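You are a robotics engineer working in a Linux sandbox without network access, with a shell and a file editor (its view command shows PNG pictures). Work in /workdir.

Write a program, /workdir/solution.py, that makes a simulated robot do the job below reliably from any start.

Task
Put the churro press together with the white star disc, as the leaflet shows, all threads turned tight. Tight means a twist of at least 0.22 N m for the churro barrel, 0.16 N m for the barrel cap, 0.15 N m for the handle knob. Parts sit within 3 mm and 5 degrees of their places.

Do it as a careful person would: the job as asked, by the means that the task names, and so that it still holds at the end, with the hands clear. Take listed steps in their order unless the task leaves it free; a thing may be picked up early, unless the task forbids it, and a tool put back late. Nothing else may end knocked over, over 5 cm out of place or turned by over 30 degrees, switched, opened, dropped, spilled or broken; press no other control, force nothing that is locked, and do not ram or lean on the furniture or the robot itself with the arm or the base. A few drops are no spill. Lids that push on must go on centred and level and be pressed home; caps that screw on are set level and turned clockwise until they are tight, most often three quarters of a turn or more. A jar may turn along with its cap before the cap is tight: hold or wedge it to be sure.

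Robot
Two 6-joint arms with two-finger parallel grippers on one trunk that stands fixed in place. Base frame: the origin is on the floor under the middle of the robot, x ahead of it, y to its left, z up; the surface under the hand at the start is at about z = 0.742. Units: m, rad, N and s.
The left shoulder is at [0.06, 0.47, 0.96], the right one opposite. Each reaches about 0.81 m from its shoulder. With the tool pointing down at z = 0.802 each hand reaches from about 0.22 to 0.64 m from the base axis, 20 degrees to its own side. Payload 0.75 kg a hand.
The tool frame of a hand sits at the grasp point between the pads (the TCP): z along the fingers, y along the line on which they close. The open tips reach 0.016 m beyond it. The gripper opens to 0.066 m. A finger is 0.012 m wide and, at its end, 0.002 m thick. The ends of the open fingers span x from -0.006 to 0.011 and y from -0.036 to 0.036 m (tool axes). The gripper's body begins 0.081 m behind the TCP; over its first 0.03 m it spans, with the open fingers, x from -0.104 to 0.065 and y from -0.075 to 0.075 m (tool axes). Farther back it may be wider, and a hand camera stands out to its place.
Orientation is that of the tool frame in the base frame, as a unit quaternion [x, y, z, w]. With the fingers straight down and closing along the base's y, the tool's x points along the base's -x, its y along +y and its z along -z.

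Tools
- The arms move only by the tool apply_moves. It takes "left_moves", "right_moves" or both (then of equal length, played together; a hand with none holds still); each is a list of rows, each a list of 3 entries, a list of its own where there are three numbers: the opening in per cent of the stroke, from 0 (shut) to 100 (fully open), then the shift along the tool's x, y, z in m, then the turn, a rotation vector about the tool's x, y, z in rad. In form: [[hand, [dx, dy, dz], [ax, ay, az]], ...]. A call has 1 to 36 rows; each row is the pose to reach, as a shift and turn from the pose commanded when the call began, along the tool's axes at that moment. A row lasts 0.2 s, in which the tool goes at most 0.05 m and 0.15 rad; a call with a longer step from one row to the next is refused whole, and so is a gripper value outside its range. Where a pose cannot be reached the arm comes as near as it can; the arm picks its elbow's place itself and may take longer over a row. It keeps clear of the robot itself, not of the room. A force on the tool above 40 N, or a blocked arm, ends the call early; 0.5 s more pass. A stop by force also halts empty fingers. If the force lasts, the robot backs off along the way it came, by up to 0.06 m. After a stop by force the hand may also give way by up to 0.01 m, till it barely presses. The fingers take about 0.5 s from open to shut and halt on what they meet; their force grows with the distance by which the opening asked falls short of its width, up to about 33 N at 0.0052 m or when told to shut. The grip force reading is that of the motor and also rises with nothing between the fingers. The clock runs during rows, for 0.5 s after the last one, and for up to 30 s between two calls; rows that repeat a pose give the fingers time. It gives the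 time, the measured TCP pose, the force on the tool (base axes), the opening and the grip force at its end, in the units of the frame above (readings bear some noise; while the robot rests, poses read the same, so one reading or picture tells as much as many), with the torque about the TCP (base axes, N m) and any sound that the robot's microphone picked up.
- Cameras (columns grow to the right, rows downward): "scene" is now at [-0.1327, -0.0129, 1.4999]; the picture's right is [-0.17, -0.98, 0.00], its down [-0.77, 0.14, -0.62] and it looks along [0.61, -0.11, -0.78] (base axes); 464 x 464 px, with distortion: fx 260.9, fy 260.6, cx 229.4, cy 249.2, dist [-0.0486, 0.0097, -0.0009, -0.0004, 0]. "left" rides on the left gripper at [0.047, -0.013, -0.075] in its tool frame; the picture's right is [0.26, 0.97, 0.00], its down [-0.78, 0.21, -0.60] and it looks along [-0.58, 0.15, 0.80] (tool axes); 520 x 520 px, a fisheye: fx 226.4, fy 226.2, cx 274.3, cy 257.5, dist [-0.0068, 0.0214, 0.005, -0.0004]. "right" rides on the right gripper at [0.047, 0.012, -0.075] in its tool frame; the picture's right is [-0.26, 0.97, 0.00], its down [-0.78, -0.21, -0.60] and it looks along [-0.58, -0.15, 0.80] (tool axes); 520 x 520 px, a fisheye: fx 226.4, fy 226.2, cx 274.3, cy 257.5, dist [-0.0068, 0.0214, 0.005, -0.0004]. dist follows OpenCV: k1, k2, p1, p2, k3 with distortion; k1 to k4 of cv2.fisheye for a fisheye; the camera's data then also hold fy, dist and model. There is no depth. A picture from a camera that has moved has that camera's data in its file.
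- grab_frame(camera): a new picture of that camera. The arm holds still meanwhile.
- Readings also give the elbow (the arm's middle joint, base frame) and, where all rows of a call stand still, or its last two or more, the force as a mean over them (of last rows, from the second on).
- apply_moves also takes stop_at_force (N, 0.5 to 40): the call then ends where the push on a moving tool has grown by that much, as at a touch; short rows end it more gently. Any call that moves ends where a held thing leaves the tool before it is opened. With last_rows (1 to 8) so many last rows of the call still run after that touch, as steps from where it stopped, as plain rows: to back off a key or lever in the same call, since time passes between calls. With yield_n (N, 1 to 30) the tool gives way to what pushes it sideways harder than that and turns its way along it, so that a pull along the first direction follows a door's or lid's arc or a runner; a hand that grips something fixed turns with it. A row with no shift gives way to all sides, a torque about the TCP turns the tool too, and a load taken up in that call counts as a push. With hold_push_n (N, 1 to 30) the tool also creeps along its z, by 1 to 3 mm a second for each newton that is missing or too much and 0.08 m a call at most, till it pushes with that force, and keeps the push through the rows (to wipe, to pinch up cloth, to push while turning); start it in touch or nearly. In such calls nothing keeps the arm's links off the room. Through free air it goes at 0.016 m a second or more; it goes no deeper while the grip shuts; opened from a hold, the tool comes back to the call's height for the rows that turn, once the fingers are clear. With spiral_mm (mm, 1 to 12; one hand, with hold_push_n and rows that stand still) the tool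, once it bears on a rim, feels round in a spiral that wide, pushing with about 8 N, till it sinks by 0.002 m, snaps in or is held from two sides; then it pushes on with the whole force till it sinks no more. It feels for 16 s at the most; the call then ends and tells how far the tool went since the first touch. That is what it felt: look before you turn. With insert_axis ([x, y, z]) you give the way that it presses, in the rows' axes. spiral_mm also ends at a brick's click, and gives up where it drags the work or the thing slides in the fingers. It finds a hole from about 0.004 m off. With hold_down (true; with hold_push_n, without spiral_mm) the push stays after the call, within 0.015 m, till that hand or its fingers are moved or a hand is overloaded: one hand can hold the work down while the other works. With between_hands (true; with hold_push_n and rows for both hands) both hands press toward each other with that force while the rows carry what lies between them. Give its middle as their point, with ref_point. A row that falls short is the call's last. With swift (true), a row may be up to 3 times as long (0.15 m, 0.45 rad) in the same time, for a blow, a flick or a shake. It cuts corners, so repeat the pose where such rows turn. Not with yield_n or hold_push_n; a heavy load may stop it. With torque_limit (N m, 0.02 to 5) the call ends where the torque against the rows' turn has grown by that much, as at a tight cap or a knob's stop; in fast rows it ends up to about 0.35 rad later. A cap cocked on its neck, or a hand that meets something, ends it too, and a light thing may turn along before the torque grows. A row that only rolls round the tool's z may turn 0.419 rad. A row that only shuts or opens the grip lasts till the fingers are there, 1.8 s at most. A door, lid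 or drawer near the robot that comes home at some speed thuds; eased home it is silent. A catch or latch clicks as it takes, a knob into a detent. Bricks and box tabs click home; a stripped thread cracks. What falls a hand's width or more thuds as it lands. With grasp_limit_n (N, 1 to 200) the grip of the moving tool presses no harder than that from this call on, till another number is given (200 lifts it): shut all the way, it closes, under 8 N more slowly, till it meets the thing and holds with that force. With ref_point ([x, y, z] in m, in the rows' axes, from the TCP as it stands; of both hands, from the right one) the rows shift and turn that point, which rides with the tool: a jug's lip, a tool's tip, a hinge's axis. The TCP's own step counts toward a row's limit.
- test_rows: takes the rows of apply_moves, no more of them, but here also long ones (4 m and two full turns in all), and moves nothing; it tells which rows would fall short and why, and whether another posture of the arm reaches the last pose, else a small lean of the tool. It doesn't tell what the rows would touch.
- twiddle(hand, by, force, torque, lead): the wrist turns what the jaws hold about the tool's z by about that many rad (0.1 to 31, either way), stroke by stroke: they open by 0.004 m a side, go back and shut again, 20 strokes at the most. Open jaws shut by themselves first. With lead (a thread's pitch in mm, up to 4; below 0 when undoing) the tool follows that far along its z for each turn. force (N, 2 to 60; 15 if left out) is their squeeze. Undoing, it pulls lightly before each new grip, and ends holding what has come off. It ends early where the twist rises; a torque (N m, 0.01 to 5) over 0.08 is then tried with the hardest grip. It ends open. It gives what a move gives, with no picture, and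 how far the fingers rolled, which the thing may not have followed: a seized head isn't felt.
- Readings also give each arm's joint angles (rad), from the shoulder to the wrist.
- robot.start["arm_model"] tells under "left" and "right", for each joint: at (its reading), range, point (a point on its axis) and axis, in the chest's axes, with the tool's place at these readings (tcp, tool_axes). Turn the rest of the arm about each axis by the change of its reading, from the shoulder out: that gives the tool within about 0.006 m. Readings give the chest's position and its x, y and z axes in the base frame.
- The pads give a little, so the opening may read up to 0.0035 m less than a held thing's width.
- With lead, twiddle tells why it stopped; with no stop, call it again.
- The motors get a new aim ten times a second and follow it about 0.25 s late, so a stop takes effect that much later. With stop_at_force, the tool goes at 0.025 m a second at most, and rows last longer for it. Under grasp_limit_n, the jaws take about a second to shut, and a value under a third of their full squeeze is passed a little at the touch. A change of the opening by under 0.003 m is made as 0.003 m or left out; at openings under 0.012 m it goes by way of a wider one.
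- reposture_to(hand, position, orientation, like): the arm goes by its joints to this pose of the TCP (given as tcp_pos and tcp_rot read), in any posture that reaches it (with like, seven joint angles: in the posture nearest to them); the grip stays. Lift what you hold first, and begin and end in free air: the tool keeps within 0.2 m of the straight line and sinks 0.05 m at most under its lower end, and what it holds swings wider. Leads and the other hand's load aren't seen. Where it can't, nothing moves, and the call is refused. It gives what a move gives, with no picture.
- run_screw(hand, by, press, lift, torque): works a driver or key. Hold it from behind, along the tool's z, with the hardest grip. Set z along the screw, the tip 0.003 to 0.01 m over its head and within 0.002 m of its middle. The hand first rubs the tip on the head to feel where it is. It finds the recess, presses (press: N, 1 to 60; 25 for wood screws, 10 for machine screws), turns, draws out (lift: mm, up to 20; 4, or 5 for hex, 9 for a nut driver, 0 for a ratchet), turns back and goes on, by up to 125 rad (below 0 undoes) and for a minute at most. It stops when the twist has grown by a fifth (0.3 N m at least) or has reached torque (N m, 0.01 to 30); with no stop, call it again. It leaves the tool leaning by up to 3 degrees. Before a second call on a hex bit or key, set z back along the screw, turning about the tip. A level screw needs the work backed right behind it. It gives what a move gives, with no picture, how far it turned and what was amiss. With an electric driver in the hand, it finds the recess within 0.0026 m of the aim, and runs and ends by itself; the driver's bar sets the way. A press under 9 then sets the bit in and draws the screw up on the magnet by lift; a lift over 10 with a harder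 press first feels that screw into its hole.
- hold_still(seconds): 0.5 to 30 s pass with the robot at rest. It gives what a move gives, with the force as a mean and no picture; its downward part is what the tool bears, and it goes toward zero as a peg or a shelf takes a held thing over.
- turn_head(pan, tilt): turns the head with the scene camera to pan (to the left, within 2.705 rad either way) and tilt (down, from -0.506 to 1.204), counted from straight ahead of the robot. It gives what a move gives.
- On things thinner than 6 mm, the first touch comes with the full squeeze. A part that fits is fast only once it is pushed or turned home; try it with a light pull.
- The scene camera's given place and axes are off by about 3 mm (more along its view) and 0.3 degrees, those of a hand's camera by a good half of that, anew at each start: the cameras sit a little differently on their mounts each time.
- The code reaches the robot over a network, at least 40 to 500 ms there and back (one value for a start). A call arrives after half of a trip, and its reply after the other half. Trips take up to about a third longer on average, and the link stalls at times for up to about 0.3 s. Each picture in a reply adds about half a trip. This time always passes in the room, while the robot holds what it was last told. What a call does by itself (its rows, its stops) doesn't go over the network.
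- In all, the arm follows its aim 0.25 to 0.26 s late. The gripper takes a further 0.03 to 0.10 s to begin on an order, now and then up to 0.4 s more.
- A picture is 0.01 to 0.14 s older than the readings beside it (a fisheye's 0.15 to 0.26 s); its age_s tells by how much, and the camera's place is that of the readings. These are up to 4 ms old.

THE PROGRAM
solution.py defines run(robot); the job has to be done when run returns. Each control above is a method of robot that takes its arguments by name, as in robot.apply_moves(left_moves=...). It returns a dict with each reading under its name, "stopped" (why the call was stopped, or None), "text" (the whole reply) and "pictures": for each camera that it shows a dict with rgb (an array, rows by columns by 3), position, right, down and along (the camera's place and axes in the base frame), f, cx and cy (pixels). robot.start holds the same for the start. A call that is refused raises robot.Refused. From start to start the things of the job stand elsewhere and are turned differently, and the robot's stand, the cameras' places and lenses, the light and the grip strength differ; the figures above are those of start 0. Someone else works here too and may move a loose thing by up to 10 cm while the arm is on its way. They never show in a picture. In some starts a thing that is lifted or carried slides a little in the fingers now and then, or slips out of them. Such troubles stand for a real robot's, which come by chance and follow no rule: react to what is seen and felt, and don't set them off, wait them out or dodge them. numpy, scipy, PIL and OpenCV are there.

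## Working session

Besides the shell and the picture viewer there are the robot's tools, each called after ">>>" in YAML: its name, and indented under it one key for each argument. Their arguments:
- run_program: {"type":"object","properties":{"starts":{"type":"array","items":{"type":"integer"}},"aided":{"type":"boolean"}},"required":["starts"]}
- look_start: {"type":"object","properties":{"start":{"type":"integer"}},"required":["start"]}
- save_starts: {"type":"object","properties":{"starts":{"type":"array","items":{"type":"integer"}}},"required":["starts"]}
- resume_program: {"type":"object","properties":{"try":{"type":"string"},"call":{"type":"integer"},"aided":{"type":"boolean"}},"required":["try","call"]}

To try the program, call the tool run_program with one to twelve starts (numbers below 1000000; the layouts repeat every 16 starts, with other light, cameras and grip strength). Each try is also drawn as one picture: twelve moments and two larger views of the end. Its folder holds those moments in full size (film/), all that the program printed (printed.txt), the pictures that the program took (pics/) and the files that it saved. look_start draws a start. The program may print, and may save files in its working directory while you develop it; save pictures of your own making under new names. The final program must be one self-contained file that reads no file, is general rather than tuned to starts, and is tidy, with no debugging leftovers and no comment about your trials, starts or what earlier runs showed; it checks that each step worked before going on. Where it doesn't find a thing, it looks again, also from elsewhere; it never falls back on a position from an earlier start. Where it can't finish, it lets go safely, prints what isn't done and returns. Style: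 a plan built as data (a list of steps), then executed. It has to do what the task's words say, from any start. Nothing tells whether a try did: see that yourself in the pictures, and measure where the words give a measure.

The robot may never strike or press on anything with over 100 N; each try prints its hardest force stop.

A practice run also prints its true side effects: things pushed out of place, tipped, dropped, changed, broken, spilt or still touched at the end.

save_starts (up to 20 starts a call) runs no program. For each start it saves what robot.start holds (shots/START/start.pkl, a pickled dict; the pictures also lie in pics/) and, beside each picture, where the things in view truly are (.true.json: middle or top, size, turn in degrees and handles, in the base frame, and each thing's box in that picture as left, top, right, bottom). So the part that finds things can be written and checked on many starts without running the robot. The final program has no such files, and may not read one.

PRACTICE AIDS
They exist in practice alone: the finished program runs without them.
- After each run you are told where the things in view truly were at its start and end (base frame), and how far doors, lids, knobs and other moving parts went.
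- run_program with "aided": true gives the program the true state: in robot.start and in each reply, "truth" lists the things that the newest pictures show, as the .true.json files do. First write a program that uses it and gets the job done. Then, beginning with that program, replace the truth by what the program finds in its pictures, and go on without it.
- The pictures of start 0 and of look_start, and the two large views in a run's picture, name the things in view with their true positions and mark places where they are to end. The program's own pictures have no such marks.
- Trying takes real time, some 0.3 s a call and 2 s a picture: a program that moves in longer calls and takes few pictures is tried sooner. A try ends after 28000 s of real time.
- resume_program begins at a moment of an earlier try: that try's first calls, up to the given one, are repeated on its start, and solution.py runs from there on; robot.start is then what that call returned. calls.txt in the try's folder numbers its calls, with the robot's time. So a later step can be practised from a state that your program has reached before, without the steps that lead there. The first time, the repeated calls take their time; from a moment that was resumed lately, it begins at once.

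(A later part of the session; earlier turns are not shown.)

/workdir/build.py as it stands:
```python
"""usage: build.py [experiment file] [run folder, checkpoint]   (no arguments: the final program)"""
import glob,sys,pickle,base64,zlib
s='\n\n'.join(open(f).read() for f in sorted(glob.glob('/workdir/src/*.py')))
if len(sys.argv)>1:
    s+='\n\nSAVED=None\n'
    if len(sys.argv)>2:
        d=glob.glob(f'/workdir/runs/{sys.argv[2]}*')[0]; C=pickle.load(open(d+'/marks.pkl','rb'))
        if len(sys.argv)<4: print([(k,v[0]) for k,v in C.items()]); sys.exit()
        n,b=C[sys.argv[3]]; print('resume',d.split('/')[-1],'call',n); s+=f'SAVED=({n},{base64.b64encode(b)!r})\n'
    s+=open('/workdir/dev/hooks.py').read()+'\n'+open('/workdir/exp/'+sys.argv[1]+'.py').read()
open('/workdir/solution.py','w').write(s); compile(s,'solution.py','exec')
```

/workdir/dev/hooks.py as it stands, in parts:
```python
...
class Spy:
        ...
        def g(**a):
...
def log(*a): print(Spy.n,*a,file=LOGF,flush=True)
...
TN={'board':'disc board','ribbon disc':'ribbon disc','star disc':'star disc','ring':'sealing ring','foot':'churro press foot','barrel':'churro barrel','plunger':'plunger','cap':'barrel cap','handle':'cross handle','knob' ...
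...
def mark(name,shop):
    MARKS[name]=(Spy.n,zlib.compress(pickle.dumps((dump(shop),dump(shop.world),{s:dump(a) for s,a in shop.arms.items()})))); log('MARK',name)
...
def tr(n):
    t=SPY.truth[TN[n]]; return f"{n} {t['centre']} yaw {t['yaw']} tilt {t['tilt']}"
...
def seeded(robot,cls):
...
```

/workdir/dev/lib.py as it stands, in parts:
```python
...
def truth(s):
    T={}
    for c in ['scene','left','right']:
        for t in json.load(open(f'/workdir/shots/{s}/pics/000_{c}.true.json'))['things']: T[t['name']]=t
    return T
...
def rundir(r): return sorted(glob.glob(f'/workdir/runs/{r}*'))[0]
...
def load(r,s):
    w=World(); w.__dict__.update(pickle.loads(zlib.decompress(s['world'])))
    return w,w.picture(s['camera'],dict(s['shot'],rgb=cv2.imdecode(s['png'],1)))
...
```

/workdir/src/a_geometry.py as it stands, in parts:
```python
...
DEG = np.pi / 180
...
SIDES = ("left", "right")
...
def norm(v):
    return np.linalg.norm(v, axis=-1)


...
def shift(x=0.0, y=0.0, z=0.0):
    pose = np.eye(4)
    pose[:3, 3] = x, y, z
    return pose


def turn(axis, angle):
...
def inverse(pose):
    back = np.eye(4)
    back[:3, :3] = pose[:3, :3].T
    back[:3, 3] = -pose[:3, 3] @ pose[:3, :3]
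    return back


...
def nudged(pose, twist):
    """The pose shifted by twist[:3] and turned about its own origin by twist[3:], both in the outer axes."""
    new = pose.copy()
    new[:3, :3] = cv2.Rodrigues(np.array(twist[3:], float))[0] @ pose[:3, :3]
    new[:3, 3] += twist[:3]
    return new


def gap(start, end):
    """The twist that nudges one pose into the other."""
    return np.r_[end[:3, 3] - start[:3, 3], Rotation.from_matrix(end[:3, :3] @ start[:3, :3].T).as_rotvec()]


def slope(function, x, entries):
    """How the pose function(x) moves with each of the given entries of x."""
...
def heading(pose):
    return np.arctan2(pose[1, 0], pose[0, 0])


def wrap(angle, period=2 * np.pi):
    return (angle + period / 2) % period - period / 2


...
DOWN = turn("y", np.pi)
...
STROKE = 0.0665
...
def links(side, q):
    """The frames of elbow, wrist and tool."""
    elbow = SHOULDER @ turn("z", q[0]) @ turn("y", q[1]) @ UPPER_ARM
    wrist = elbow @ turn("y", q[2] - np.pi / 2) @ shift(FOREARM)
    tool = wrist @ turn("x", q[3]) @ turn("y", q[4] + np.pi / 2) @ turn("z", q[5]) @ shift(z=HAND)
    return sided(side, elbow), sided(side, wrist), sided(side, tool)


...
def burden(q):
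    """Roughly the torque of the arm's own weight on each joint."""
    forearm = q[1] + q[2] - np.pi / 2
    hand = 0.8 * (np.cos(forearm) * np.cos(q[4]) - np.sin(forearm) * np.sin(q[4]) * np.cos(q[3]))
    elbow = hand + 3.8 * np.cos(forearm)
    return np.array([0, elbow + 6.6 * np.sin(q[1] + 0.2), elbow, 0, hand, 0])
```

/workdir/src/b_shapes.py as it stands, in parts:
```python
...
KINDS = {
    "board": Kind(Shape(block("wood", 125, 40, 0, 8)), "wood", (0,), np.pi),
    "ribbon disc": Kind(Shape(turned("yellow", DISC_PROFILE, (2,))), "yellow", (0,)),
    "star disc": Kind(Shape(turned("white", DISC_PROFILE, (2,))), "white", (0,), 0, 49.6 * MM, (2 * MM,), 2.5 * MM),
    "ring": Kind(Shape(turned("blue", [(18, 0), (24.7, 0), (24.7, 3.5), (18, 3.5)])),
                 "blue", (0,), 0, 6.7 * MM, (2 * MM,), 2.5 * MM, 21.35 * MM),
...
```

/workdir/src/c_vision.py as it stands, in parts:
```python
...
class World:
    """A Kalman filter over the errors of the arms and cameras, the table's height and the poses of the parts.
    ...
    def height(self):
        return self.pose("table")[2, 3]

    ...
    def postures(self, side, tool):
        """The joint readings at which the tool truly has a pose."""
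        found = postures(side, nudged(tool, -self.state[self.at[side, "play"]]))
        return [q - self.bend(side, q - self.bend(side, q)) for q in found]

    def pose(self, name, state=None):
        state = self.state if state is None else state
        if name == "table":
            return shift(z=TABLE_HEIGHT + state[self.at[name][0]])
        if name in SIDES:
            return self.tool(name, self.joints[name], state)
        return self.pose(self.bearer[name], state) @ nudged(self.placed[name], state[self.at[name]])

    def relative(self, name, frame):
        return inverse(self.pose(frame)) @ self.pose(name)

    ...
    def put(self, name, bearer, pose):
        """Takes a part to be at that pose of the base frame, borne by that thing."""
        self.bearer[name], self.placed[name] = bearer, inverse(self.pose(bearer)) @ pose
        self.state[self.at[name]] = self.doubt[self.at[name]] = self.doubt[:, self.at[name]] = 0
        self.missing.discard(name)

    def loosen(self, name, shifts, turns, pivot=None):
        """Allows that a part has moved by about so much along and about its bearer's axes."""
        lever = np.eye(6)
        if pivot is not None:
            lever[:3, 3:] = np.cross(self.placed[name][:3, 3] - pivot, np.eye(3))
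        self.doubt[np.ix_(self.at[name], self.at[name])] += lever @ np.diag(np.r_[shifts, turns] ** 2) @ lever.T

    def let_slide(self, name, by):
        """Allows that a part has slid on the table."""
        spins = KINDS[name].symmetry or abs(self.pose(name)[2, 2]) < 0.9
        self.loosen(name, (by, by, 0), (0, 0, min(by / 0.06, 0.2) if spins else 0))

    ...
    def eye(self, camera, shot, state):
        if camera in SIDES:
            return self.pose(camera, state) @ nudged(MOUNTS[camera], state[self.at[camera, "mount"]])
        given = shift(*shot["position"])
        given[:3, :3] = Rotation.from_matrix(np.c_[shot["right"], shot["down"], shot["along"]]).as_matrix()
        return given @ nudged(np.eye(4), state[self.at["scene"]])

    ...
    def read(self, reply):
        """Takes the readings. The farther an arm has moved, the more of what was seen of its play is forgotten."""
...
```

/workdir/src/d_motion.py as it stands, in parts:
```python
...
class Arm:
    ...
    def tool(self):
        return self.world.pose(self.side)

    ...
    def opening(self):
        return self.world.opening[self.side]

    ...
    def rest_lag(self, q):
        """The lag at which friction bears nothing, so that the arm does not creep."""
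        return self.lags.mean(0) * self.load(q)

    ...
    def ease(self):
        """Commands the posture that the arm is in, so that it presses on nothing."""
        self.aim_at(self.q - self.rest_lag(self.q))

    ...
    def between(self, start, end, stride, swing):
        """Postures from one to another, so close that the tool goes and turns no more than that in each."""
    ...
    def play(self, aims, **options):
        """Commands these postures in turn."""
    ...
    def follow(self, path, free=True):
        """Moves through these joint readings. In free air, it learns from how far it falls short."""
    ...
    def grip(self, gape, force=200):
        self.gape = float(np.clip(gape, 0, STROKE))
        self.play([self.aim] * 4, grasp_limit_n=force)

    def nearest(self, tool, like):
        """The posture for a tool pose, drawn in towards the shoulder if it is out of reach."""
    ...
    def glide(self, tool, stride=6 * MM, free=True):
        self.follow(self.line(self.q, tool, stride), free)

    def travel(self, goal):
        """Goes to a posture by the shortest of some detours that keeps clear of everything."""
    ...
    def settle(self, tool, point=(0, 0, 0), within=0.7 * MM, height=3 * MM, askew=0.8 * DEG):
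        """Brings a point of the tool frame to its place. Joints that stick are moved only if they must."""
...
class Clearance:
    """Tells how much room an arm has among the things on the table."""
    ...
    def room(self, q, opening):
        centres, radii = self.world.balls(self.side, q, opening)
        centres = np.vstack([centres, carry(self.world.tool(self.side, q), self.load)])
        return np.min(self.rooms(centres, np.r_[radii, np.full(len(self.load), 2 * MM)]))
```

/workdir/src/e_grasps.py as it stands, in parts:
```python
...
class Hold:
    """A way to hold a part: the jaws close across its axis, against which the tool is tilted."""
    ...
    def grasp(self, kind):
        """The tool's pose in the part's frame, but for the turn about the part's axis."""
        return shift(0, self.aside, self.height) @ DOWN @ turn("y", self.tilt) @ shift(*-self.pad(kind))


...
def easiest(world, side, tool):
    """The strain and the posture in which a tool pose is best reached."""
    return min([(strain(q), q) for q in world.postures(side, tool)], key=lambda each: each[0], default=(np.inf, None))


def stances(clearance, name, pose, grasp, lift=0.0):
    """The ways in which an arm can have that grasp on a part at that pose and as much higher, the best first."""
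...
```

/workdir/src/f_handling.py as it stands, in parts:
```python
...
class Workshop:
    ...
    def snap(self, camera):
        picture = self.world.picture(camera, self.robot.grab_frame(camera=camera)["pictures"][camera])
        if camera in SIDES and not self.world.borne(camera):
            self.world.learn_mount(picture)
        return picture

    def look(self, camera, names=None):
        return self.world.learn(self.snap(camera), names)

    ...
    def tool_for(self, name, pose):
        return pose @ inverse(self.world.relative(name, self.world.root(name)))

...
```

```bash
cd /workdir/dev && cat > st.py <<'E'
from lib import *
X=[];Y=[]
for r in sys.argv[1:]:
    C=pickle.load(open(rundir(r)+'/calls.pkl','rb')); aim={}
    for n,k,a,rep in C:
        if k=='reposture_to': aim[a['hand']]=np.delete(a['like'],2)
        elif k=='apply_moves':
            for s in SIDES:
                if s+'_moves' in a and s in aim:
                    row=a[s+'_moves'][-1]; T=links(s,aim[s])[2]@nudged(np.eye(4),np.r_[row[1],row[2]])
                    q=min(postures(s,T),key=lambda q:norm(wrap(q-aim[s]))); aim[s]=aim[s]+wrap(q-aim[s])
                    if rep['stopped']: del aim[s]; continue
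                    w=World(); w.read(rep); q=w.joints[s]; J=slope(lambda x:links(s,x)[2],q,range(6))
                    X.append(np.r_[q-aim[s],burden(q)]); Y.append(J.T@np.r_[rep.get(s+'_mean force',rep[s+'_wrist_force']),rep[s+'_torque']])
        elif k!='grab_frame' and k!='turn_head': aim={}
X=np.array(X);Y=np.array(Y); print(len(X))
for j in range(6):
    A=np.c_[X[:,j],X[:,6+j],np.ones(len(X))]; c=np.linalg.lstsq(A,Y[:,j],rcond=None)[0]; print(j,c,'res',np.std(A@c-Y[:,j]).round(3),'sd',np.std(X[:,j]).round(4),np.std(Y[:,j]).round(3))
E
python st.py 012_start8 012_start14 011_start8 010_start8 009_start8
```

```text
240
0 [12.559  0.     0.008] res 0.309 sd 0.0024 0.311
1 [65.64  -0.154 -0.134] res 1.04 sd 0.0097 1.193
2 [29.245 -0.372  0.853] res 1.284 sd 0.0079 1.318
3 [9.517 0.    0.001] res 0.123 sd 0.0031 0.126
4 [56.015 -0.739 -0.178] res 0.857 sd 0.0055 0.92
5 [-0.001  0.    -0.002] res 0.032 sd 1.5659 0.032
```

```bash
cd /workdir && cat >> dev/hooks.py <<'E'
def F(a):
    r=a.reply; f=np.r_[r.get(a.side+'_mean force',r[a.side+'_wrist_force']),r[a.side+'_torque']]; J=slope(lambda x:links(a.side,x)[2],a.q,range(6))
    return f"F {f} tau {J.T@f} lag {((a.q-a.aim-a.rest_lag(a.q))*1e3).round(0)}"
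E
cat > exp/b.py <<'E'
def main(robot):
    s=seeded(robot,Workshop); w=s.world; a=s.arms['right']; n='barrel'
    top=lambda: shift(*w.pose('foot')[:2,3],w.height()+.0357)
    R=turn('z',heading(w.pose(n)))
    a.glide(s.tool_for(n,shift(z=-.002)@top()@R),.002,free=False); log(F(a),tr(n),tr('foot'))
    t0=links('right',a.q-a.rest_lag(a.q))[2]; p0=a.tool
    for z in (.004,.008,.012):
        q=min(postures('right',shift(z=-z)@t0),key=lambda q:norm(q-a.q)); a.play([q]*4); log(z,gap(p0,a.tool)*U,F(a),tr('foot'))
    a.ease(); log(gap(p0,a.tool)*U,F(a))
    a.play([a.aim]*10,hold_push_n=15); log(gap(p0,a.tool)*U,F(a),tr('foot'))
    a.ease()
    q0=a.aim.copy()
    for k in range(3):
        a.grip(STROKE); q=q0.copy(); q[5]=-2.8; a.play([q]*3); log('back',F(a),tr(n),tr('foot')); a.grip(0)
        for r in (-1,1,2.8):
            t=links('right',q0)[2]; q=min(postures('right',shift(z=-.003*(r+2.8)/6.28)@t),key=lambda q:norm(q-q0)); q[5]=r; a.play([q]*3); log(r,F(a),tr(n),tr('foot'))
        mark('stroke%d'%k,s)
E
python build.py b 013_start8 "aligned"
```

```text
resume 013_start8 call 143
```

>>> resume_program:
  try: "013_start8"
  call: 143
  aided: true

```text
start 8: the program ran to its end; ended at 378 s after 27 calls; force stops 0; side effects: churro barrel is still touched; picture: runs/014_start8/film.png
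truly, at the start (base frame, m): churro press foot middle [0.35, -0.151, 0.751], turned 35.0 degrees; star disc middle [0.409, 0.214, 0.754], turned 100.0 degrees; sealing ring middle [0.325, 0.199, 0.753], turned 100.0 degrees; plunger middle [0.412, 0.092, 0.82], turned 81.0 degrees; cross handle middle [0.517, -0.086, 0.741], turned 161.0 degrees; churro barrel middle [0.504, 0.07, 0.76], turned -19.0 degrees; barrel cap middle [0.299, 0.08, 0.743], turned 175.0 degrees; handle knob middle [0.245, -0.155, 0.743], turned 70.0 degrees; disc board middle [0.409, 0.214, 0.742], turned -80.0 degrees; ribbon disc middle [0.492, 0.23, 0.754], turned 100.0 degrees; clamp bar middle [0.483, 0.329, 0.74], turned -90.0 degrees; leaflet middle [0.731, 0.068, 0.866], turned -75.0 degrees; hoof yoke middle [0.493, 0.404, 0.769], turned -90.0 degrees
truly, at the end (base frame, m): churro press foot middle [0.359, -0.132, 0.753], turned 109.0 degrees; sealing ring middle [0.359, -0.132, 0.761], turned -88.0 degrees; plunger middle [0.412, 0.092, 0.82], turned 81.0 degrees; cross handle middle [0.517, -0.086, 0.741], turned 161.0 degrees; churro barrel middle [0.358, -0.134, 0.826], turned -101.0 degrees; barrel cap middle [0.299, 0.08, 0.743], turned 175.0 degrees; handle knob middle [0.245, -0.155, 0.743], turned 70.0 degrees; wooden post middle [0.328, 0.511, 0.747], turned -90.0 degrees; disc board middle [0.409, 0.215, 0.742], turned -80.0 degrees; wooden brace middle [0.323, 0.711, 0.742], turned -90.0 degrees; ribbon disc middle [0.492, 0.23, 0.754], turned 100.0 degrees; hoof yoke middle [0.493, 0.404, 0.769], turned -90.0 degrees; leaflet middle [0.731, 0.068, 0.866], turned -75.0 degrees; ham stand board middle [0.493, 0.654, 0.758], turned -90.0 degrees
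```

```bash
cd /workdir && W=420 ./lg
```

```text
143 restored 0.001267206459221848
144 F [-1.25 -0.85 2.11 -0.23 0.17 0. ] tau [ 0.17 -0.5 0.22 0.05 0.56 0. ] lag [ -0. -15. 1. 1. 0. -0.] barrel [0.345, -0.15, 0.828] yaw 138.0 tilt 1 foot [0.345, -0.149, 0.752] yaw 35.0 tilt 1
145 0.004 [ 0.51 0.8 0.27 0.19 -0.16 0.01] F [ 0.37 -0.09 0.97 -0.14 0.11 -0.04] tau [-0.19 -0.26 -0.15 -0.04 0.13 0.04] lag [ 0. -6. -6. -0. 8. 0.] foot [0.346, -0.149, 0.752] yaw 35.0 tilt 1
146 0.008 [ 2.02 2.19 -0.01 0.62 -0.56 -0.19] F [ 0.45 0.55 4.89 -0.27 0.11 0.01] tau [ 0.02 -1.92 -1.3 -0.07 0.08 -0.01] lag [ -0. -12. -11. -0. 8. 3.] foot [0.346, -0.148, 0.752] yaw 35.0 tilt 0
147 0.012 [ 2.63 3.19 0.04 0.89 -0.8 -0.29] F [-0.13 -0.54 14.12 -0.32 0.12 -0.04] tau [-0.15 -5.81 -3.38 -0.09 0.23 0.04] lag [ 0. -19. -15. -0. 13. 6.] foot [0.346, -0.148, 0.752] yaw 35.0 tilt 1
148 [ 2.63 3.18 0.25 0.86 -0.88 -0.32] F [-0.9 -1.6 2.2 0.1 -0.13 -0.02] tau [-0.18 -0.96 -0.14 -0.08 0.17 0.02] lag [ 1. -1. 0. -2. -0. 2.]
149 [ 7.1 7.75 -0.12 2.15 -2.07 -0.54] F [-1.91 -2.46 12.68 0. -0.05 -0.02] tau [-0.09 -5.39 -2.51 -0.03 0.34 0.02] lag [ 0. 1. -0. -2. -32. 5.] foot [0.35, -0.144, 0.752] yaw 35.0 tilt 1
152 back F [ 1.16 1.14 -1.46 0.14 -0.11 -0.05] tau [-0.11 0.33 -0.33 0.01 -0.47 0.05] lag [ 0. -1. 0. 2. -1. 7.] barrel [0.35, -0.144, 0.827] yaw 138.0 tilt 0 foot [0.35, -0.144, 0.751] yaw 36.0 tilt 0
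154 -1 F [ 1.02 1.25 0.03 0.13 -0.12 0.03] tau [ 0.05 -0.33 -0.74 -0.01 -0.5 -0.03] lag [-0. -2. 0. -1. -3. -6.] barrel [0.353, -0.137, 0.828] yaw 37.0 tilt 1 foot [0.353, -0.136, 0.752] yaw -45.0 tilt 1
155 1 F [ 0.12 -0.18 1.66 -0.15 -0.15 0.04] tau [-0.05 -0.72 -0.43 -0.24 -0.01 -0.06] lag [ 1. -4. -1. -5. 1. -8.] barrel [0.36, -0.141, 0.828] yaw -76.0 tilt 3 foot [0.362, -0.138, 0.753] yaw -116.0 tilt 3
156 2.8 F [ 1.88 1.76 0.08 -0.13 0.06 0.01] tau [-0.11 -0.13 -0.77 -0.08 -0.37 -0.01] lag [-1. -5. -1. -3. -3. -1.] barrel [0.353, -0.147, 0.828] yaw -180.0 tilt 0 foot [0.354, -0.146, 0.752] yaw 164.0 tilt 0
156 MARK stroke0
159 back F [ 0.43 0.17 -1.54 0.01 -0.03 -0.01] tau [-0.1 0.62 0.26 -0.05 -0.08 0.01] lag [ 0. -2. 3. -3. -4. 1.] barrel [0.354, -0.146, 0.827] yaw 180.0 tilt 0 foot [0.354, -0.146, 0.751] yaw 164.0 tilt 0
161 -1 F [ 0.33 0.14 -0.25 0.05 0. -0.03] tau [-0.1 0.04 -0.08 0.02 -0.1 0.03] lag [-0. -2. 1. -3. -2. 1.] barrel [0.353, -0.14, 0.827] yaw 76.0 tilt 1 foot [0.353, -0.139, 0.752] yaw 70.0 tilt 1
162 1 F [ 1.97 1.52 2.24 -0.33 0.1 0.01] tau [-0.21 -0.9 -1.16 -0.2 -0.22 -0.02] lag [ -3. -4. 0. -3. -0. -11.] barrel [0.357, -0.141, 0.827] yaw -38.0 tilt 3 foot [0.357, -0.137, 0.753] yaw 39.0 tilt 3
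163 2.8 F [ 0.58 0.39 0.17 -0.09 0.14 0. ] tau [-0.08 0.02 -0.12 0.01 0.02 0.01] lag [-2. -5. -0. -0. -3. -3.] barrel [0.355, -0.141, 0.827] yaw -142.0 tilt 3 foot [0.357, -0.138, 0.753] yaw -54.0 tilt 3
163 MARK stroke1
166 back F [-2.25 -2.15 -1.39 0.15 -0.03 -0.02] tau [0.11 0.76 1.33 0.11 0.51 0.03] lag [ 1. -1. 2. -1. -2. 8.] barrel [0.358, -0.137, 0.826] yaw -142.0 tilt 0 foot [0.358, -0.137, 0.751] yaw -54.0 tilt 0
168 -1 F [ 1.78 1.04 0.68 0.02 -0.08 0.06] tau [-0.24 -0.54 -0.94 -0.17 -0.47 -0.07] lag [ 1. -4. -1. -5. -4. -8.] barrel [0.357, -0.146, 0.826] yaw 116.0 tilt 2 foot [0.359, -0.144, 0.753] yaw -107.0 tilt 2
169 1 F [ 2.38 1.9 1.67 -0.18 0.06 0. ] tau [-0.24 -0.83 -1.33 -0.14 -0.46 -0.01] lag [-5. -4. -3. -5. 1. -4.] barrel [0.35, -0.14, 0.827] yaw 1.0 tilt 3 foot [0.351, -0.136, 0.753] yaw -175.0 tilt 3
170 2.8 F [ 0.08 0.24 0.21 -0.05 0.02 0.03] tau [ 0.07 -0.06 -0.09 -0.01 0. -0.03] lag [-2. -7. 0. -0. -1. -6.] barrel [0.358, -0.134, 0.826] yaw -101.0 tilt 3 foot [0.359, -0.132, 0.753] yaw 109.0 tilt 3
170 MARK stroke2
170 cpu 0.37076478999999996
```

```bash
cd /workdir && cat > exp/b.py <<'E'
def main(robot):
    s=seeded(robot,Workshop); w=s.world; a=s.arms['right']; n='barrel'
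    top=lambda: shift(*w.pose('foot')[:2,3],w.height()+.0357)
    R=turn('z',heading(w.pose(n)))
    log('rel',w.relative(n,'right'),a.tool)
    a.glide(s.tool_for(n,shift(z=-.002)@top()@R),.002,free=False); log(F(a),tr(n),tr('foot'))
    a.ease(); a.grip(STROKE); w.put(n,'foot',shift(z=-.002)@top()); w.loosen(n,[.0002,.0002,.002],[.002]*3)
    K=np.array([1e9,330,230,1e9,1e9,1e9])
    for k,f in enumerate((10,10,15,22,28)):
        w.let_slide('foot',.003); w.loosen(n,[0,0,.002],[0]*3); s.look('right',[n,'foot']); log('depth',w.relative(n,'foot')[2,3]*1e3)
        t=shift(*w.pose(n)[:3,3])@shift(z=.104)@DOWN; q=a.nearest(t,a.q); q[5]=-2.8; a.follow(a.between(a.q,q,.02,.14)); t=w.tool('right',q); a.settle(t,within=.001,height=.002)
        a.grip(0); q0=a.q.copy(); p0=a.tool
        J=slope(lambda x:links('right',x)[2],q0,range(6))
        for r in (-2.8,-1,1,2.8):
            q=a.nearest(shift(z=-.003*(r+2.8)/6.28)@p0,q0); q[5]=r; q=q-a.rest_lag(q)-J[2]*f/K; a.play([q]*3); log(f,r,(a.tool-p0)[:3,3]*1e3,F(a),tr(n),tr('foot'))
        a.ease(); a.grip(STROKE)
        mark('stroke%d'%k,s)
E
python build.py b 013_start8 "aligned"
```

```text
resume 013_start8 call 143
```

>>> resume_program:
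  try: "013_start8"
  call: 143
  aided: true

```text
start 8: the program ran to its end; ended at 446 s after 61 calls; force stops 0; side effects: none; picture: runs/015_start8/film.png
truly, at the start (base frame, m): churro press foot middle [0.35, -0.151, 0.751], turned 35.0 degrees; star disc middle [0.409, 0.214, 0.754], turned 100.0 degrees; sealing ring middle [0.325, 0.199, 0.753], turned 100.0 degrees; plunger middle [0.412, 0.092, 0.82], turned 81.0 degrees; cross handle middle [0.517, -0.086, 0.741], turned 161.0 degrees; churro barrel middle [0.504, 0.07, 0.76], turned -19.0 degrees; barrel cap middle [0.299, 0.08, 0.743], turned 175.0 degrees; handle knob middle [0.245, -0.155, 0.743], turned 70.0 degrees; disc board middle [0.409, 0.214, 0.742], turned -80.0 degrees; ribbon disc middle [0.492, 0.23, 0.754], turned 100.0 degrees; clamp bar middle [0.483, 0.329, 0.74], turned -90.0 degrees; leaflet middle [0.731, 0.068, 0.866], turned -75.0 degrees; hoof yoke middle [0.493, 0.404, 0.769], turned -90.0 degrees
truly, at the end (base frame, m): churro press foot middle [0.335, -0.155, 0.751], turned -105.0 degrees; plunger middle [0.412, 0.092, 0.82], turned 81.0 degrees; cross handle middle [0.517, -0.086, 0.741], turned 161.0 degrees; churro barrel middle [0.335, -0.155, 0.821], turned -6.0 degrees; barrel cap middle [0.299, 0.08, 0.743], turned 175.0 degrees; handle knob middle [0.245, -0.155, 0.743], turned 70.0 degrees; wooden post middle [0.328, 0.511, 0.747], turned -90.0 degrees; wooden brace middle [0.323, 0.711, 0.742], turned -90.0 degrees; disc board middle [0.409, 0.215, 0.742], turned -80.0 degrees; hoof yoke middle [0.493, 0.404, 0.769], turned -90.0 degrees; ribbon disc middle [0.492, 0.23, 0.754], turned 100.0 degrees; ham stand board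 middle [0.493, 0.654, 0.758], turned -90.0 degrees; leaflet middle [0.731, 0.068, 0.866], turned -75.0 degrees
```

```bash
cd /workdir && W=420 ./lg
```

```text
143 restored 0.001267206459221848
143 rel [[-0.01 -1. 0.01 0. ]
 [-1. 0.01 0.01 -0. ]
 [-0.01 -0.01 -1. 0.1 ]
 [ 0. 0. 0. 1. ]] [[-0.71 -0.7 -0.01 0.35]
 [-0.7 0.71 0. -0.15]
 [ 0. 0.01 -1. 0.88]
 [ 0. 0. 0. 1. ]]
144 F [-1.3 -1.15 1.9 -0.24 0.17 -0.03] tau [ 0.07 -0.38 0.38 0.03 0.62 0.03] lag [ 0. -16. 1. 1. 0. -0.] barrel [0.345, -0.15, 0.828] yaw 138.0 tilt 1 foot [0.345, -0.149, 0.752] yaw 35.0 tilt 1
147 see r h735.8 barr:0.87[1 -3 2] foot:0.77[0 -3 3]
147 depth 33.249339304232905
153 10 -2.8 [-0. -0.09 -0.11] F [ 0.96 0.74 6.46 0.27 -0.07 0.03] tau [-0.08 -3.16 -2.42 0.05 -0.56 -0.02] lag [ -0. -14. -10. -0. -2. 2.] barrel [0.345, -0.149, 0.827] yaw 138.0 tilt 0 foot [0.345, -0.149, 0.751] yaw 35.0 tilt 0
154 10 -1 [-0.44 -0.03 -0.75] F [ 0.58 0.99 3.4 -0.03 -0.11 0.07] tau [ 0.16 -1.62 -1.36 -0.09 -0.31 -0.08] lag [ 0. -14. -10. 0. -0. -11.] barrel [0.345, -0.148, 0.827] yaw 36.0 tilt 0 foot [0.345, -0.148, 0.751] yaw -2.0 tilt 0
155 10 1 [-0.08 -0.61 -1.31] F [ 1.57 0.84 4.31 -0.13 0.01 0.07] tau [-0.21 -1.91 -1.64 -0.21 -0.27 -0.07] lag [ -0. -15. -11. -1. 1. -9.] barrel [0.346, -0.15, 0.826] yaw -79.0 tilt 0 foot [0.346, -0.149, 0.751] yaw -13.0 tilt 0
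156 10 2.8 [-0.02 -1.18 -2.3 ] F [ 1.13 0.96 7.55 -0.2 0.27 0.06] tau [-0.04 -3.07 -2.22 0. -0.04 -0.05] lag [ -2. -15. -9. 1. 1. -11.] barrel [0.345, -0.15, 0.825] yaw 178.0 tilt 0 foot [0.345, -0.15, 0.751] yaw -17.0 tilt 0
158 MARK stroke0
159 see r h735.8 barr:0.76[-0 -3 2] foot:0.80[-0 -3 3]
159 depth 31.274119622463182
163 10 -2.8 [-0.1 -0.09 -0.12] F [ 2.85 3.79 6.1 0.03 -0.1 0.01] tau [ 0.15 -3.16 -3.39 0.01 -1.09 -0.01] lag [ 0. -14. -9. 0. -3. -5.] barrel [0.345, -0.151, 0.825] yaw 177.0 tilt 0 foot [0.345, -0.15, 0.751] yaw -17.0 tilt 0
164 10 -1 [-1.37 0.62 -0.32] F [-0.29 0.66 3.07 0.16 -0.01 0.01] tau [ 0.29 -1.48 -1.06 0.19 -0.22 -0.01] lag [ 3. -16. -10. 0. -0. -2.] barrel [0.343, -0.151, 0.825] yaw 74.0 tilt 0 foot [0.343, -0.151, 0.751] yaw -71.0 tilt 0
165 10 1 [-1. 0.13 -1.03] F [1.02 1.35 3.67 0.04 0.01 0.03] tau [ 0.08 -1.76 -1.6 0.04 -0.4 -0.03] lag [ 1. -17. -9. 2. -0. -5.] barrel [0.343, -0.151, 0.824] yaw -40.0 tilt 0 foot [0.343, -0.151, 0.751] yaw -133.0 tilt 0
166 10 2.8 [-2.16 1.04 -1.64] F [ 0.21 1.91 5.97 0.03 -0.02 0.04] tau [ 0.5 -2.76 -2.19 0.17 -0.41 -0.04] lag [ 5. -17. -8. 2. -0. -9.] barrel [0.343, -0.149, 0.824] yaw -143.0 tilt 0 foot [0.342, -0.149, 0.752] yaw -148.0 tilt 0
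168 MARK stroke1
169 see r h735.8 barr:0.74[0 -3 1] foot:0.88[0 -4 3]
169 depth 29.432545552294354
177 15 -2.8 [ 0.1 0. -0.21] F [ 1. 0.63 11.79 0.11 -0.09 -0.03] tau [-0.18 -5.33 -3.72 -0.03 -0.51 0.03] lag [ -0. -20. -17. -0. -2. -1.] barrel [0.342, -0.149, 0.824] yaw -143.0 tilt 0 foot [0.342, -0.149, 0.751] yaw -148.0 tilt 0
178 15 -1 [-0.2 -0.49 -1.24] F [ 3.25 3.25 12.09 -0.19 0.3 0.03] tau [-0.13 -5.3 -4.54 0.03 -0.72 -0.02] lag [ 0. -21. -13. -2. -5. -4.] barrel [0.342, -0.149, 0.823] yaw 114.0 tilt 0 foot [0.342, -0.149, 0.751] yaw -148.0 tilt 0
179 15 1 [-0.91 -0.47 -2.13] F [ 0.27 0.4 8.99 -0.09 -0.12 0.07] tau [ 0.09 -3.92 -2.59 -0.15 -0.21 -0.08] lag [ 1. -22. -13. 0. -2. -12.] barrel [0.342, -0.15, 0.822] yaw 1.0 tilt 0 foot [0.342, -0.149, 0.751] yaw -149.0 tilt 0
180 15 2.8 [-0.79 -0.59 -3.23] F [ 1.43 0.97 10.98 -0.13 0.28 0.11] tau [-0.09 -4.6 -3.25 -0.02 -0.18 -0.1 ] lag [ 2. -21. -14. -4. -2. -14.] barrel [0.341, -0.151, 0.821] yaw -101.0 tilt 0 foot [0.341, -0.151, 0.751] yaw 156.0 tilt 0
182 MARK stroke2
183 see r h735.8 barr:0.74[0 -3 2] foot:0.86[0 -3 3]
183 depth 27.148548422920914
188 22 -2.8 [-0.01 -0.09 -0.41] F [ 3.26 3.6 16.34 -0.21 0.15 0. ] tau [-0.07 -7.24 -5.84 -0.03 -0.9 -0. ] lag [ -0. -28. -25. 1. -1. 2.] barrel [0.341, -0.15, 0.821] yaw -101.0 tilt 0 foot [0.341, -0.15, 0.751] yaw 156.0 tilt 0
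189 22 -1 [-1.74 -2.97 -3.29] F [-0.15 -0.89 14.76 0.12 -0.12 0.16] tau [-0.04 -6.4 -3.8 -0.17 -0.16 -0.16] lag [ -0. -30. -14. -3. -3. -21.] barrel [0.34, -0.152, 0.821] yaw 164.0 tilt 0 foot [0.34, -0.152, 0.751] yaw 63.0 tilt 0
190 22 1 [-2.8 -2.05 -4.99] F [-1.14 -0.96 13.55 0.02 -0.04 0.21] tau [ 0.32 -5.68 -3.09 -0.09 0.12 -0.21] lag [ 3. -28. -15. -3. -3. -23.] barrel [0.34, -0.152, 0.821] yaw 51.0 tilt 0 foot [0.34, -0.152, 0.751] yaw -49.0 tilt 0
191 22 2.8 [-3.23 -2.33 -6.87] F [ 0.05 0.62 11.73 -0.06 0.19 0.09] tau [ 0.24 -4.89 -3.09 0.11 -0.03 -0.08] lag [ 2. -25. -16. 0. -0. -13.] barrel [0.338, -0.153, 0.821] yaw -52.0 tilt 0 foot [0.338, -0.153, 0.751] yaw -152.0 tilt 0
193 MARK stroke3
194 see r h735.8 barr:0.81[-0 -3 1] foot:0.84[-0 -3 3]
194 depth 26.55289155992302
199 28 -2.8 [-0.73 -0.06 -1.24] F [ 2.4 4.29 19.37 0.02 0.13 -0.06] tau [ 0.34 -8.63 -6.8 0.3 -1.11 0.07] lag [ -1. -36. -27. 5. -7. 4.] barrel [0.338, -0.154, 0.821] yaw -51.0 tilt 0 foot [0.338, -0.154, 0.751] yaw -151.0 tilt 0
200 28 -1 [-1.91 -1.79 -2.88] F [ 0.94 0.32 20.14 -0.04 0.02 0.23] tau [ 0.01 -8.55 -5.55 -0.22 -0.32 -0.23] lag [ 2. -36. -25. -4. -1. -25.] barrel [0.337, -0.156, 0.821] yaw -150.0 tilt 0 foot [0.337, -0.156, 0.751] yaw 110.0 tilt 0
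201 28 1 [-3.21 -1.86 -3.97] F [ 0.5 0.94 18.8 -0.09 0.07 0.23] tau [ 0.32 -7.92 -5.18 -0.09 -0.27 -0.23] lag [ 4. -37. -22. -3. -0. -28.] barrel [0.335, -0.156, 0.821] yaw 97.0 tilt 0 foot [0.335, -0.156, 0.751] yaw -3.0 tilt 0
202 28 2.8 [-3.81 -1.55 -4.48] F [-1.45 -1.59 20.74 0.13 0.05 0.22] tau [ 0.26 -8.59 -4.71 0. 0.17 -0.21] lag [ 5. -38. -22. -1. 1. -32.] barrel [0.335, -0.155, 0.821] yaw -6.0 tilt 0 foot [0.335, -0.155, 0.751] yaw -105.0 tilt 0
204 MARK stroke4
204 cpu 1.49280971
```

```bash
cd /workdir/dev && cat >> lib.py <<'E'
class Fake:
    def __getattr__(s,k): raise AttributeError(k)
def marked(r,m):
    a,b,c=pickle.loads(zlib.decompress(pickle.load(open(rundir(r)+'/marks.pkl','rb'))[m][1])); w=World(); w.__dict__.update(b); return w
E
cat > t5.py <<'E'
from lib import *
w=marked('015','stroke1')
foot=w.pose('foot'); print(foot[:3,3])
t=shift(*foot[:3,3])@shift(z=.0265+.120-.014+.016)@DOWN@turn('z',-.8); q=easiest(w,'right',t)[1]; w.joints['right']=q
for tilt in (-50,-55,-58,-60,-63):
  for h in (.028,):
    hold=Hold('left',tilt*DEG,h); S=stances(Clearance(w,'left',('foot','ring','star disc','barrel'),alone=True),'foot',foot,hold.grasp(KINDS['foot']))
    print(tilt,h,[(round(s.cost,1),round(np.arctan2(s.tool[1,2],s.tool[0,2])/DEG)) for s in S])
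    if S:
        w.joints['left']=S[0].q; w.opening['left']=.057; c=Clearance(w,'right',('barrel',))
        print('   ',[round(c.room(np.r_[q[:5],r],.058)*1e3) for r in np.arange(-3,3.01,.2)])
E
python t5.py
```

```text
[ 0.345 -0.153  0.736]
-50 0.028 [(np.float64(1.2), -40), (np.float64(1.2), -100), (np.float64(1.5), -85), (np.float64(2.0), -55), (np.float64(4.5), -25)]
    [-21, -23, -20, -13, -6, -2, 2, 6, 3, -1, -5, -11, -18, -23, -19, -23, -19, -23, -18, -11, -5, -1, 3, 6, 2, -2, -6, -13, -20, -22, -21]
-55 0.028 [(np.float64(1.7), -100), (np.float64(2.3), -85), (np.float64(3.2), -40)]
    [-12, -17, -18, -20, -18, -18, -20, -18, -17, -12, -5, 3, 10, 8, 0, -7, -14, -18, -18, -20, -18, -19, -20, -18, -16, -10, -3, 4, 12, 5, -2]
-58 0.028 [(np.float64(3.1), -100), (np.float64(3.2), -85), (np.float64(3.3), -55)]
    [-12, -19, -22, -22, -22, -22, -22, -23, -19, -10, -2, 7, 15, 12, 4, -5, -13, -21, -21, -23, -22, -22, -20, -22, -17, -9, 0, 8, 17, 9, 1]
-60 0.028 [(np.float64(3.6), -70), (np.float64(3.7), -55), (np.float64(3.8), -85), (np.float64(4.3), -100)]
    [-18, -20, -20, -19, -20, -19, -11, -2, 6, 15, 19, 11, 2, -7, -15, -20, -18, -20, -20, -19, -20, -18, -10, -1, 8, 17, 16, 7, -2, -10, -18]
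-63 0.028 [(np.float64(4.8), -70), (np.float64(4.8), -55), (np.float64(4.9), -85)]
    [-13, -14, -13, -13, -13, -12, -5, 3, 12, 21, 25, 17, 8, -1, -9, -13, -12, -14, -13, -12, -14, -11, -4, 5, 14, 22, 22, 13, 4, -5, -12]
```

```bash
cd /workdir && cat > exp/b.py <<'E'
def main(robot):
    s=seeded(robot,Workshop); w=s.world; a=s.arms['right']; b=s.arms['left']; n='barrel'
    w.let_slide('foot',.003); w.loosen(n,[0,0,.002],[0]*3); s.look('right',[n,'foot']); log('depth',w.relative(n,'foot')[2,3]*1e3)
    own=('foot','ring','star disc','barrel'); g=Hold('left',-60*DEG,.028).grasp(KINDS['foot'])
    S=stances(Clearance(w,'left',own,alone=True),'foot',w.pose('foot'),g)[0]; g=inverse(w.pose('foot'))@S.tool
    t=shift(*w.pose(n)[:3,3])@shift(z=.120)@turn('z',np.arctan2(S.tool[1,2],S.tool[0,2])+np.pi)@DOWN
    q=min([easiest(w,'right',t@turn('z',k)) for k in (0,np.pi)],key=lambda e:e[0])[1]; mid=q[5]; q[5]-=.2
    a.follow(a.between(a.q,q,.02,.14)); a.settle(w.tool('right',q),within=.001,height=.002); a.grip(0)
    b.gape=STROKE; b.travel(b.nearest(S.tool@shift(z=-.06),S.q)); s.look('left')
    b.glide(w.pose('foot')@g@shift(z=-.03)); s.look('left'); b.glide(w.pose('foot')@g); log(gap(b.tool,w.pose('foot')@g)*U,F(b)); b.grip(0); log(b.opening,tr('foot')); s.look('left'); s.snap('scene'); s.snap('right')
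    mark('held',s)
    for k in range(2):
        q=a.aim.copy()
        for r in np.arange(-.15,.21,.05):
            q[5]=mid+r; a.play([q.copy()]*3); log(round(r,2),F(a),robot.truth[TN[n]]['yaw'],tr('foot'),'L',F(b)[:45])
        a.ease(); a.grip(.057); q[5]=mid-.2; a.play([q.copy()]*3); a.grip(0)
E
python build.py b 015_start8 "stroke2"
```

```text
resume 015_start8 call 182
```

>>> resume_program:
  try: "015_start8"
  call: 182
  aided: true

```text
start 8: the program ran to its end; ended at 399 s after 3 calls; force stops 0; side effects: churro barrel is still touched; picture: runs/016_start8/film.png
truly, at the start (base frame, m): churro press foot middle [0.35, -0.151, 0.751], turned 35.0 degrees; star disc middle [0.409, 0.214, 0.754], turned 100.0 degrees; sealing ring middle [0.325, 0.199, 0.753], turned 100.0 degrees; plunger middle [0.412, 0.092, 0.82], turned 81.0 degrees; cross handle middle [0.517, -0.086, 0.741], turned 161.0 degrees; churro barrel middle [0.504, 0.07, 0.76], turned -19.0 degrees; barrel cap middle [0.299, 0.08, 0.743], turned 175.0 degrees; handle knob middle [0.245, -0.155, 0.743], turned 70.0 degrees; disc board middle [0.409, 0.214, 0.742], turned -80.0 degrees; ribbon disc middle [0.492, 0.23, 0.754], turned 100.0 degrees; clamp bar middle [0.483, 0.329, 0.74], turned -90.0 degrees; leaflet middle [0.731, 0.068, 0.866], turned -75.0 degrees; hoof yoke middle [0.493, 0.404, 0.769], turned -90.0 degrees
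truly, at the end (base frame, m): churro press foot middle [0.342, -0.15, 0.751], turned 156.0 degrees; plunger middle [0.412, 0.092, 0.82], turned 81.0 degrees; cross handle middle [0.517, -0.086, 0.741], turned 161.0 degrees; churro barrel middle [0.342, -0.15, 0.821], turned -101.0 degrees; barrel cap middle [0.299, 0.08, 0.743], turned 175.0 degrees; handle knob middle [0.245, -0.155, 0.743], turned 70.0 degrees; wooden post middle [0.328, 0.511, 0.747], turned -90.0 degrees; wooden brace middle [0.323, 0.711, 0.742], turned -90.0 degrees; disc board middle [0.409, 0.215, 0.742], turned -80.0 degrees; hoof yoke middle [0.493, 0.404, 0.769], turned -90.0 degrees; ribbon disc middle [0.492, 0.23, 0.754], turned 100.0 degrees; ham stand board middle [0.493, 0.654, 0.758], turned -90.0 degrees; leaflet middle [0.731, 0.068, 0.866], turned -75.0 degrees
e "solution.py", line 901, in travel
    raise Setback(f"the {self.side} arm finds no clear way")
<run_path>.Setback: the left arm finds no clear way
```

```bash
cd /workdir && W=330 ./lg
```

```text
182 restored 0.0014134239382473934
183 see r h735.8 barr:0.68[0 -3 2] foot:0.85[0 -4 3]
183 depth 27.16395424847329
185 Traceback (most recent call last):
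 File "solution.py", line 1237, in run
 try: main(SPY)
 ~~~~^^^^^
 File "solution.py", line 1281, in main
 b.gape=STROKE; b.travel(b.nearest(S.tool@shift(z=-.06),S.q)); s.look('left')
 ~~~~~~~~^^^^^^^^^^^^^^^^^^^^^^^^^^^^^^^^^^^^^
 File "solution.py", line 901, in travel
 raise Setback(f"the {self.side} arm finds no clear way")
<run_path>.Setback: the left arm finds no clear way

185 cpu 2.3816236589999997
```

```bash
cd /workdir && python - <<'E'
s=open('exp/b.py').read()
s=s.replace("a.follow(a.between(a.q,q,.02,.14)); a.settle(w.tool('right',q),within=.001,height=.002); a.grip(0)","a.glide(shift(z=.09)@a.tool,.015); t=w.tool('right',q); a.travel(a.nearest(shift(z=.08)@t,q))")
s=s.replace("    mark('held',s)","    s.look('right'); t[:2,3]=w.pose(n)[:2,3]; a.glide(t); a.grip(0); log(F(a),Clearance(w,'right',own).room(a.q,a.opening)); s.snap('scene'); mark('held',s)")
open('exp/b.py','w').write(s)
E
python build.py b 015_start8 "stroke2"
```

```text
resume 015_start8 call 182
```

>>> resume_program:
  try: "015_start8"
  call: 182
  aided: true

```text
start 8: the program ran to its end; ended at 461 s after 41 calls; force stops 0; side effects: churro ring is still touched; churro barrel is still touched; picture: runs/017_start8/film.png
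truly, at the start (base frame, m): churro press foot middle [0.35, -0.151, 0.751], turned 35.0 degrees; star disc middle [0.409, 0.214, 0.754], turned 100.0 degrees; sealing ring middle [0.325, 0.199, 0.753], turned 100.0 degrees; plunger middle [0.412, 0.092, 0.82], turned 81.0 degrees; cross handle middle [0.517, -0.086, 0.741], turned 161.0 degrees; churro barrel middle [0.504, 0.07, 0.76], turned -19.0 degrees; barrel cap middle [0.299, 0.08, 0.743], turned 175.0 degrees; handle knob middle [0.245, -0.155, 0.743], turned 70.0 degrees; disc board middle [0.409, 0.214, 0.742], turned -80.0 degrees; ribbon disc middle [0.492, 0.23, 0.754], turned 100.0 degrees; clamp bar middle [0.483, 0.329, 0.74], turned -90.0 degrees; leaflet middle [0.731, 0.068, 0.866], turned -75.0 degrees; hoof yoke middle [0.493, 0.404, 0.769], turned -90.0 degrees
truly, at the end (base frame, m): churro press foot middle [0.341, -0.15, 0.752], turned 156.0 degrees; plunger middle [0.412, 0.092, 0.82], turned 81.0 degrees; cross handle middle [0.517, -0.086, 0.741], turned 161.0 degrees; churro barrel middle [0.341, -0.15, 0.822], turned -110.0 degrees; barrel cap middle [0.299, 0.08, 0.743], turned 175.0 degrees; handle knob middle [0.245, -0.155, 0.743], turned 70.0 degrees; disc board middle [0.409, 0.215, 0.742], turned -80.0 degrees; ribbon disc middle [0.492, 0.23, 0.754], turned 100.0 degrees; leaflet middle [0.731, 0.068, 0.866], turned -75.0 degrees
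```

```bash
cd /workdir && W=330 ./lg
```

```text
182 restored 0.0014134239382473934
183 see r h735.8 barr:0.76[0 -3 2] foot:0.86[0 -3 3]
183 depth 27.11843982781037
188 see l h736.0 foot:0.82[0 -4 3] barr:0.93[0 -4 1] knob:0.50[-0 -3 2]
190 see l h735.9 foot:0.81[1 -4 3] barr:0.94[1 -4 1] knob:0.45[-0 -3 2]
191 [-1.22 -0.35 0.48 -0.15 0.02 -0.35] F [-0.1 -1. -0.1 0.04 -0.11 0.18] tau [ 0.17 -0.11 -0.2 0.06 -0.2 0. ] lag [-0. -0. 2. 1. -5. 1.]
192 0.0562 foot [0.341, -0.151, 0.751] yaw 156.0 tilt 0
193 see l h735.8 foot:0.63[1 -3 3] barr:0.91[1 -3 1] knob:0.45[-0 -3 2]
196 see r h735.9 boar:0.94[3 -3 -2] ribb:0.69[4 -6 3] ring:0.32[0 -4 3] foot:1.00[0 -3 3] barr:0.97[0 -3 1] plun:0.77[3 -4 3] cap:0.79[3 -3 2] hand:0.63[9 -7 2] knob:0.58[-0 -3 2]
198 F [ 1.55 2.24 0.31 -0.03 0.08 0.01] tau [ 0.12 -0.28 -0.94 0.08 -0.47 -0.01] lag [ 3. 3. -4. -2. -2. 3.] 0.008683068594984845
199 MARK held
200 -0.15 F [ 0.46 0.43 0.47 0.2 -0.29 0.29] tau [ 0.26 -0.59 -0.68 -0.23 -0.47 -0.3 ] lag [ 3. 3. -4. -1. -3. -35.] -101.0 foot [0.342, -0.151, 0.751] yaw 157.0 tilt 0 L F [ 2.56 -2.91 0.05 0.08 0.09 -0.22] tau [
201 -0.1 F [ 1.36 1.48 0.08 0.16 -0.19 0.34] tau [ 0.3 -0.44 -0.95 -0.21 -0.65 -0.34] lag [ 5. 3. -4. -4. -1. -44.] -103.0 foot [0.341, -0.151, 0.751] yaw 156.0 tilt 0 L F [ 2.56 -2.91 0.05 0.08 0.09 -0.22] tau [
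202 -0.05 F [ 2.85 3.9 1.68 -0.19 0.04 0.54] tau [ 0.68 -0.94 -1.94 -0.28 -0.81 -0.54] lag [ 5. 3. -4. -4. -1. -58.] -105.0 foot [0.341, -0.151, 0.751] yaw 156.0 tilt 0 L F [ 2.56 -2.91 0.05 0.08 0.09 -0.22] tau [
203 0.0 F [1.9 1.69 2.17 0.03 0.07 0.65] tau [ 0.49 -1.11 -1.44 -0.31 -0.5 -0.64] lag [ 5. 2. -3. -4. -2. -71.] -106.0 foot [0.341, -0.15, 0.751] yaw 156.0 tilt 0 L F [ 2.56 -2.91 0.05 0.08 0.09 -0.22] tau [
204 0.05 F [ 1.25 0.93 3.55 -0.01 0.08 0.73] tau [ 0.58 -1.59 -1.44 -0.36 -0.28 -0.73] lag [ 5. 2. -3. -4. -2. -88.] -107.0 foot [0.341, -0.15, 0.752] yaw 156.0 tilt 0 L F [ 2.56 -2.91 0.05 0.08 0.09 -0.22] tau [
205 0.1 F [1.61 1. 2.57 0.04 0.04 0.83] tau [ 0.58 -1.26 -1.33 -0.45 -0.39 -0.83] lag [ 6. 2. -2. -7. -1. -91.] -108.0 foot [0.341, -0.15, 0.752] yaw 156.0 tilt 0 L F [ 2.56 -2.91 0.05 0.08 0.09 -0.22] tau [
206 0.15 F [-0.42 -0.95 0.33 0.08 -0.21 0.85] tau [ 0.72 -0.26 0.05 -0.55 -0. -0.85] lag [ 7. 2. -2. -7. 4. -95.] -108.0 foot [0.341, -0.15, 0.752] yaw 156.0 tilt 1 L F [ 2.56 -2.91 0.05 0.08 0.09 -0.22] tau [
207 0.2 F [ 1.49 1.12 3.43 -0.21 0.16 0.78] tau [ 0.6 -1.35 -1.3 -0.46 -0.14 -0.78] lag [ 6. 1. -1. -9. 4. -88.] -109.0 foot [0.341, -0.15, 0.752] yaw 156.0 tilt 1 L F [ 2.56 -2.91 0.05 0.08 0.09 -0.22] tau [
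212 -0.15 F [ 0.95 0.87 0.17 -0.12 0.18 0.44] tau [ 0.37 0.03 -0.28 -0.18 -0.05 -0.44] lag [ 3. 1. -1. -2. 1. -47.] -109.0 foot [0.341, -0.15, 0.752] yaw 156.0 tilt 1 L F [ 2.56 -2.91 0.05 0.08 0.09 -0.22] tau [
213 -0.1 F [ 0.73 1.07 -0.34 -0.02 -0.05 0.43] tau [ 0.49 0.03 -0.36 -0.23 -0.27 -0.43] lag [ 3. 1. -1. -1. 1. -57.] -109.0 foot [0.341, -0.15, 0.752] yaw 156.0 tilt 1 L F [ 2.56 -2.91 0.05 0.08 0.09 -0.22] tau [
214 -0.05 F [-0.64 -0.97 -0.05 0.03 -0.06 0.21] tau [ 0.15 0.05 0.35 -0.15 0.17 -0.21] lag [ 3. 1. -1. -1. 1. -33.] -109.0 foot [0.341, -0.15, 0.752] yaw 156.0 tilt 1 L F [ 2.56 -2.91 0.05 0.08 0.09 -0.22] tau [
215 0.0 F [ 2.11 2.18 -0.01 0.01 -0.1 0.42] tau [ 0.33 -0.31 -1.11 -0.3 -0.67 -0.42] lag [ 4. 1. -2. -1. 0. -52.] -109.0 foot [0.341, -0.15, 0.752] yaw 156.0 tilt 1 L F [ 2.56 -2.91 0.05 0.08 0.09 -0.22] tau [
216 0.05 F [ 0.84 0.99 0.06 0.02 -0.07 0.6 ] tau [ 0.6 -0.19 -0.52 -0.32 -0.32 -0.6 ] lag [ 4. 1. -2. -1. 0. -69.] -109.0 foot [0.341, -0.15, 0.752] yaw 156.0 tilt 1 L F [ 2.56 -2.91 0.05 0.08 0.09 -0.22] tau [
217 0.1 F [1.38 1.18 0.99 0.06 0.02 0.69] tau [ 0.56 -0.6 -0.92 -0.33 -0.4 -0.69] lag [ 5. 1. -2. -2. 0. -82.] -109.0 foot [0.341, -0.15, 0.752] yaw 156.0 tilt 1 L F [ 2.56 -2.91 0.05 0.08 0.09 -0.22] tau [
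218 0.15 F [ 0.55 -0.87 1.18 0.07 -0.02 0.84] tau [ 0.42 -0.55 -0.28 -0.54 -0.02 -0.84] lag [ 7. 1. -1. -6. 0. -87.] -110.0 foot [0.341, -0.15, 0.752] yaw 156.0 tilt 1 L F [ 2.56 -2.91 0.05 0.08 0.09 -0.22] tau [
219 0.2 F [-1.33 -3.17 3.42 0.09 0.07 0.74] tau [ 0.3 -1.23 0.17 -0.43 0.59 -0.73] lag [ 7. 1. -1. -9. 5. -74.] -110.0 foot [0.341, -0.15, 0.752] yaw 156.0 tilt 1 L F [ 2.56 -2.91 0.05 0.08 0.09 -0.22] tau [
223 cpu 4.0556535590000005
```

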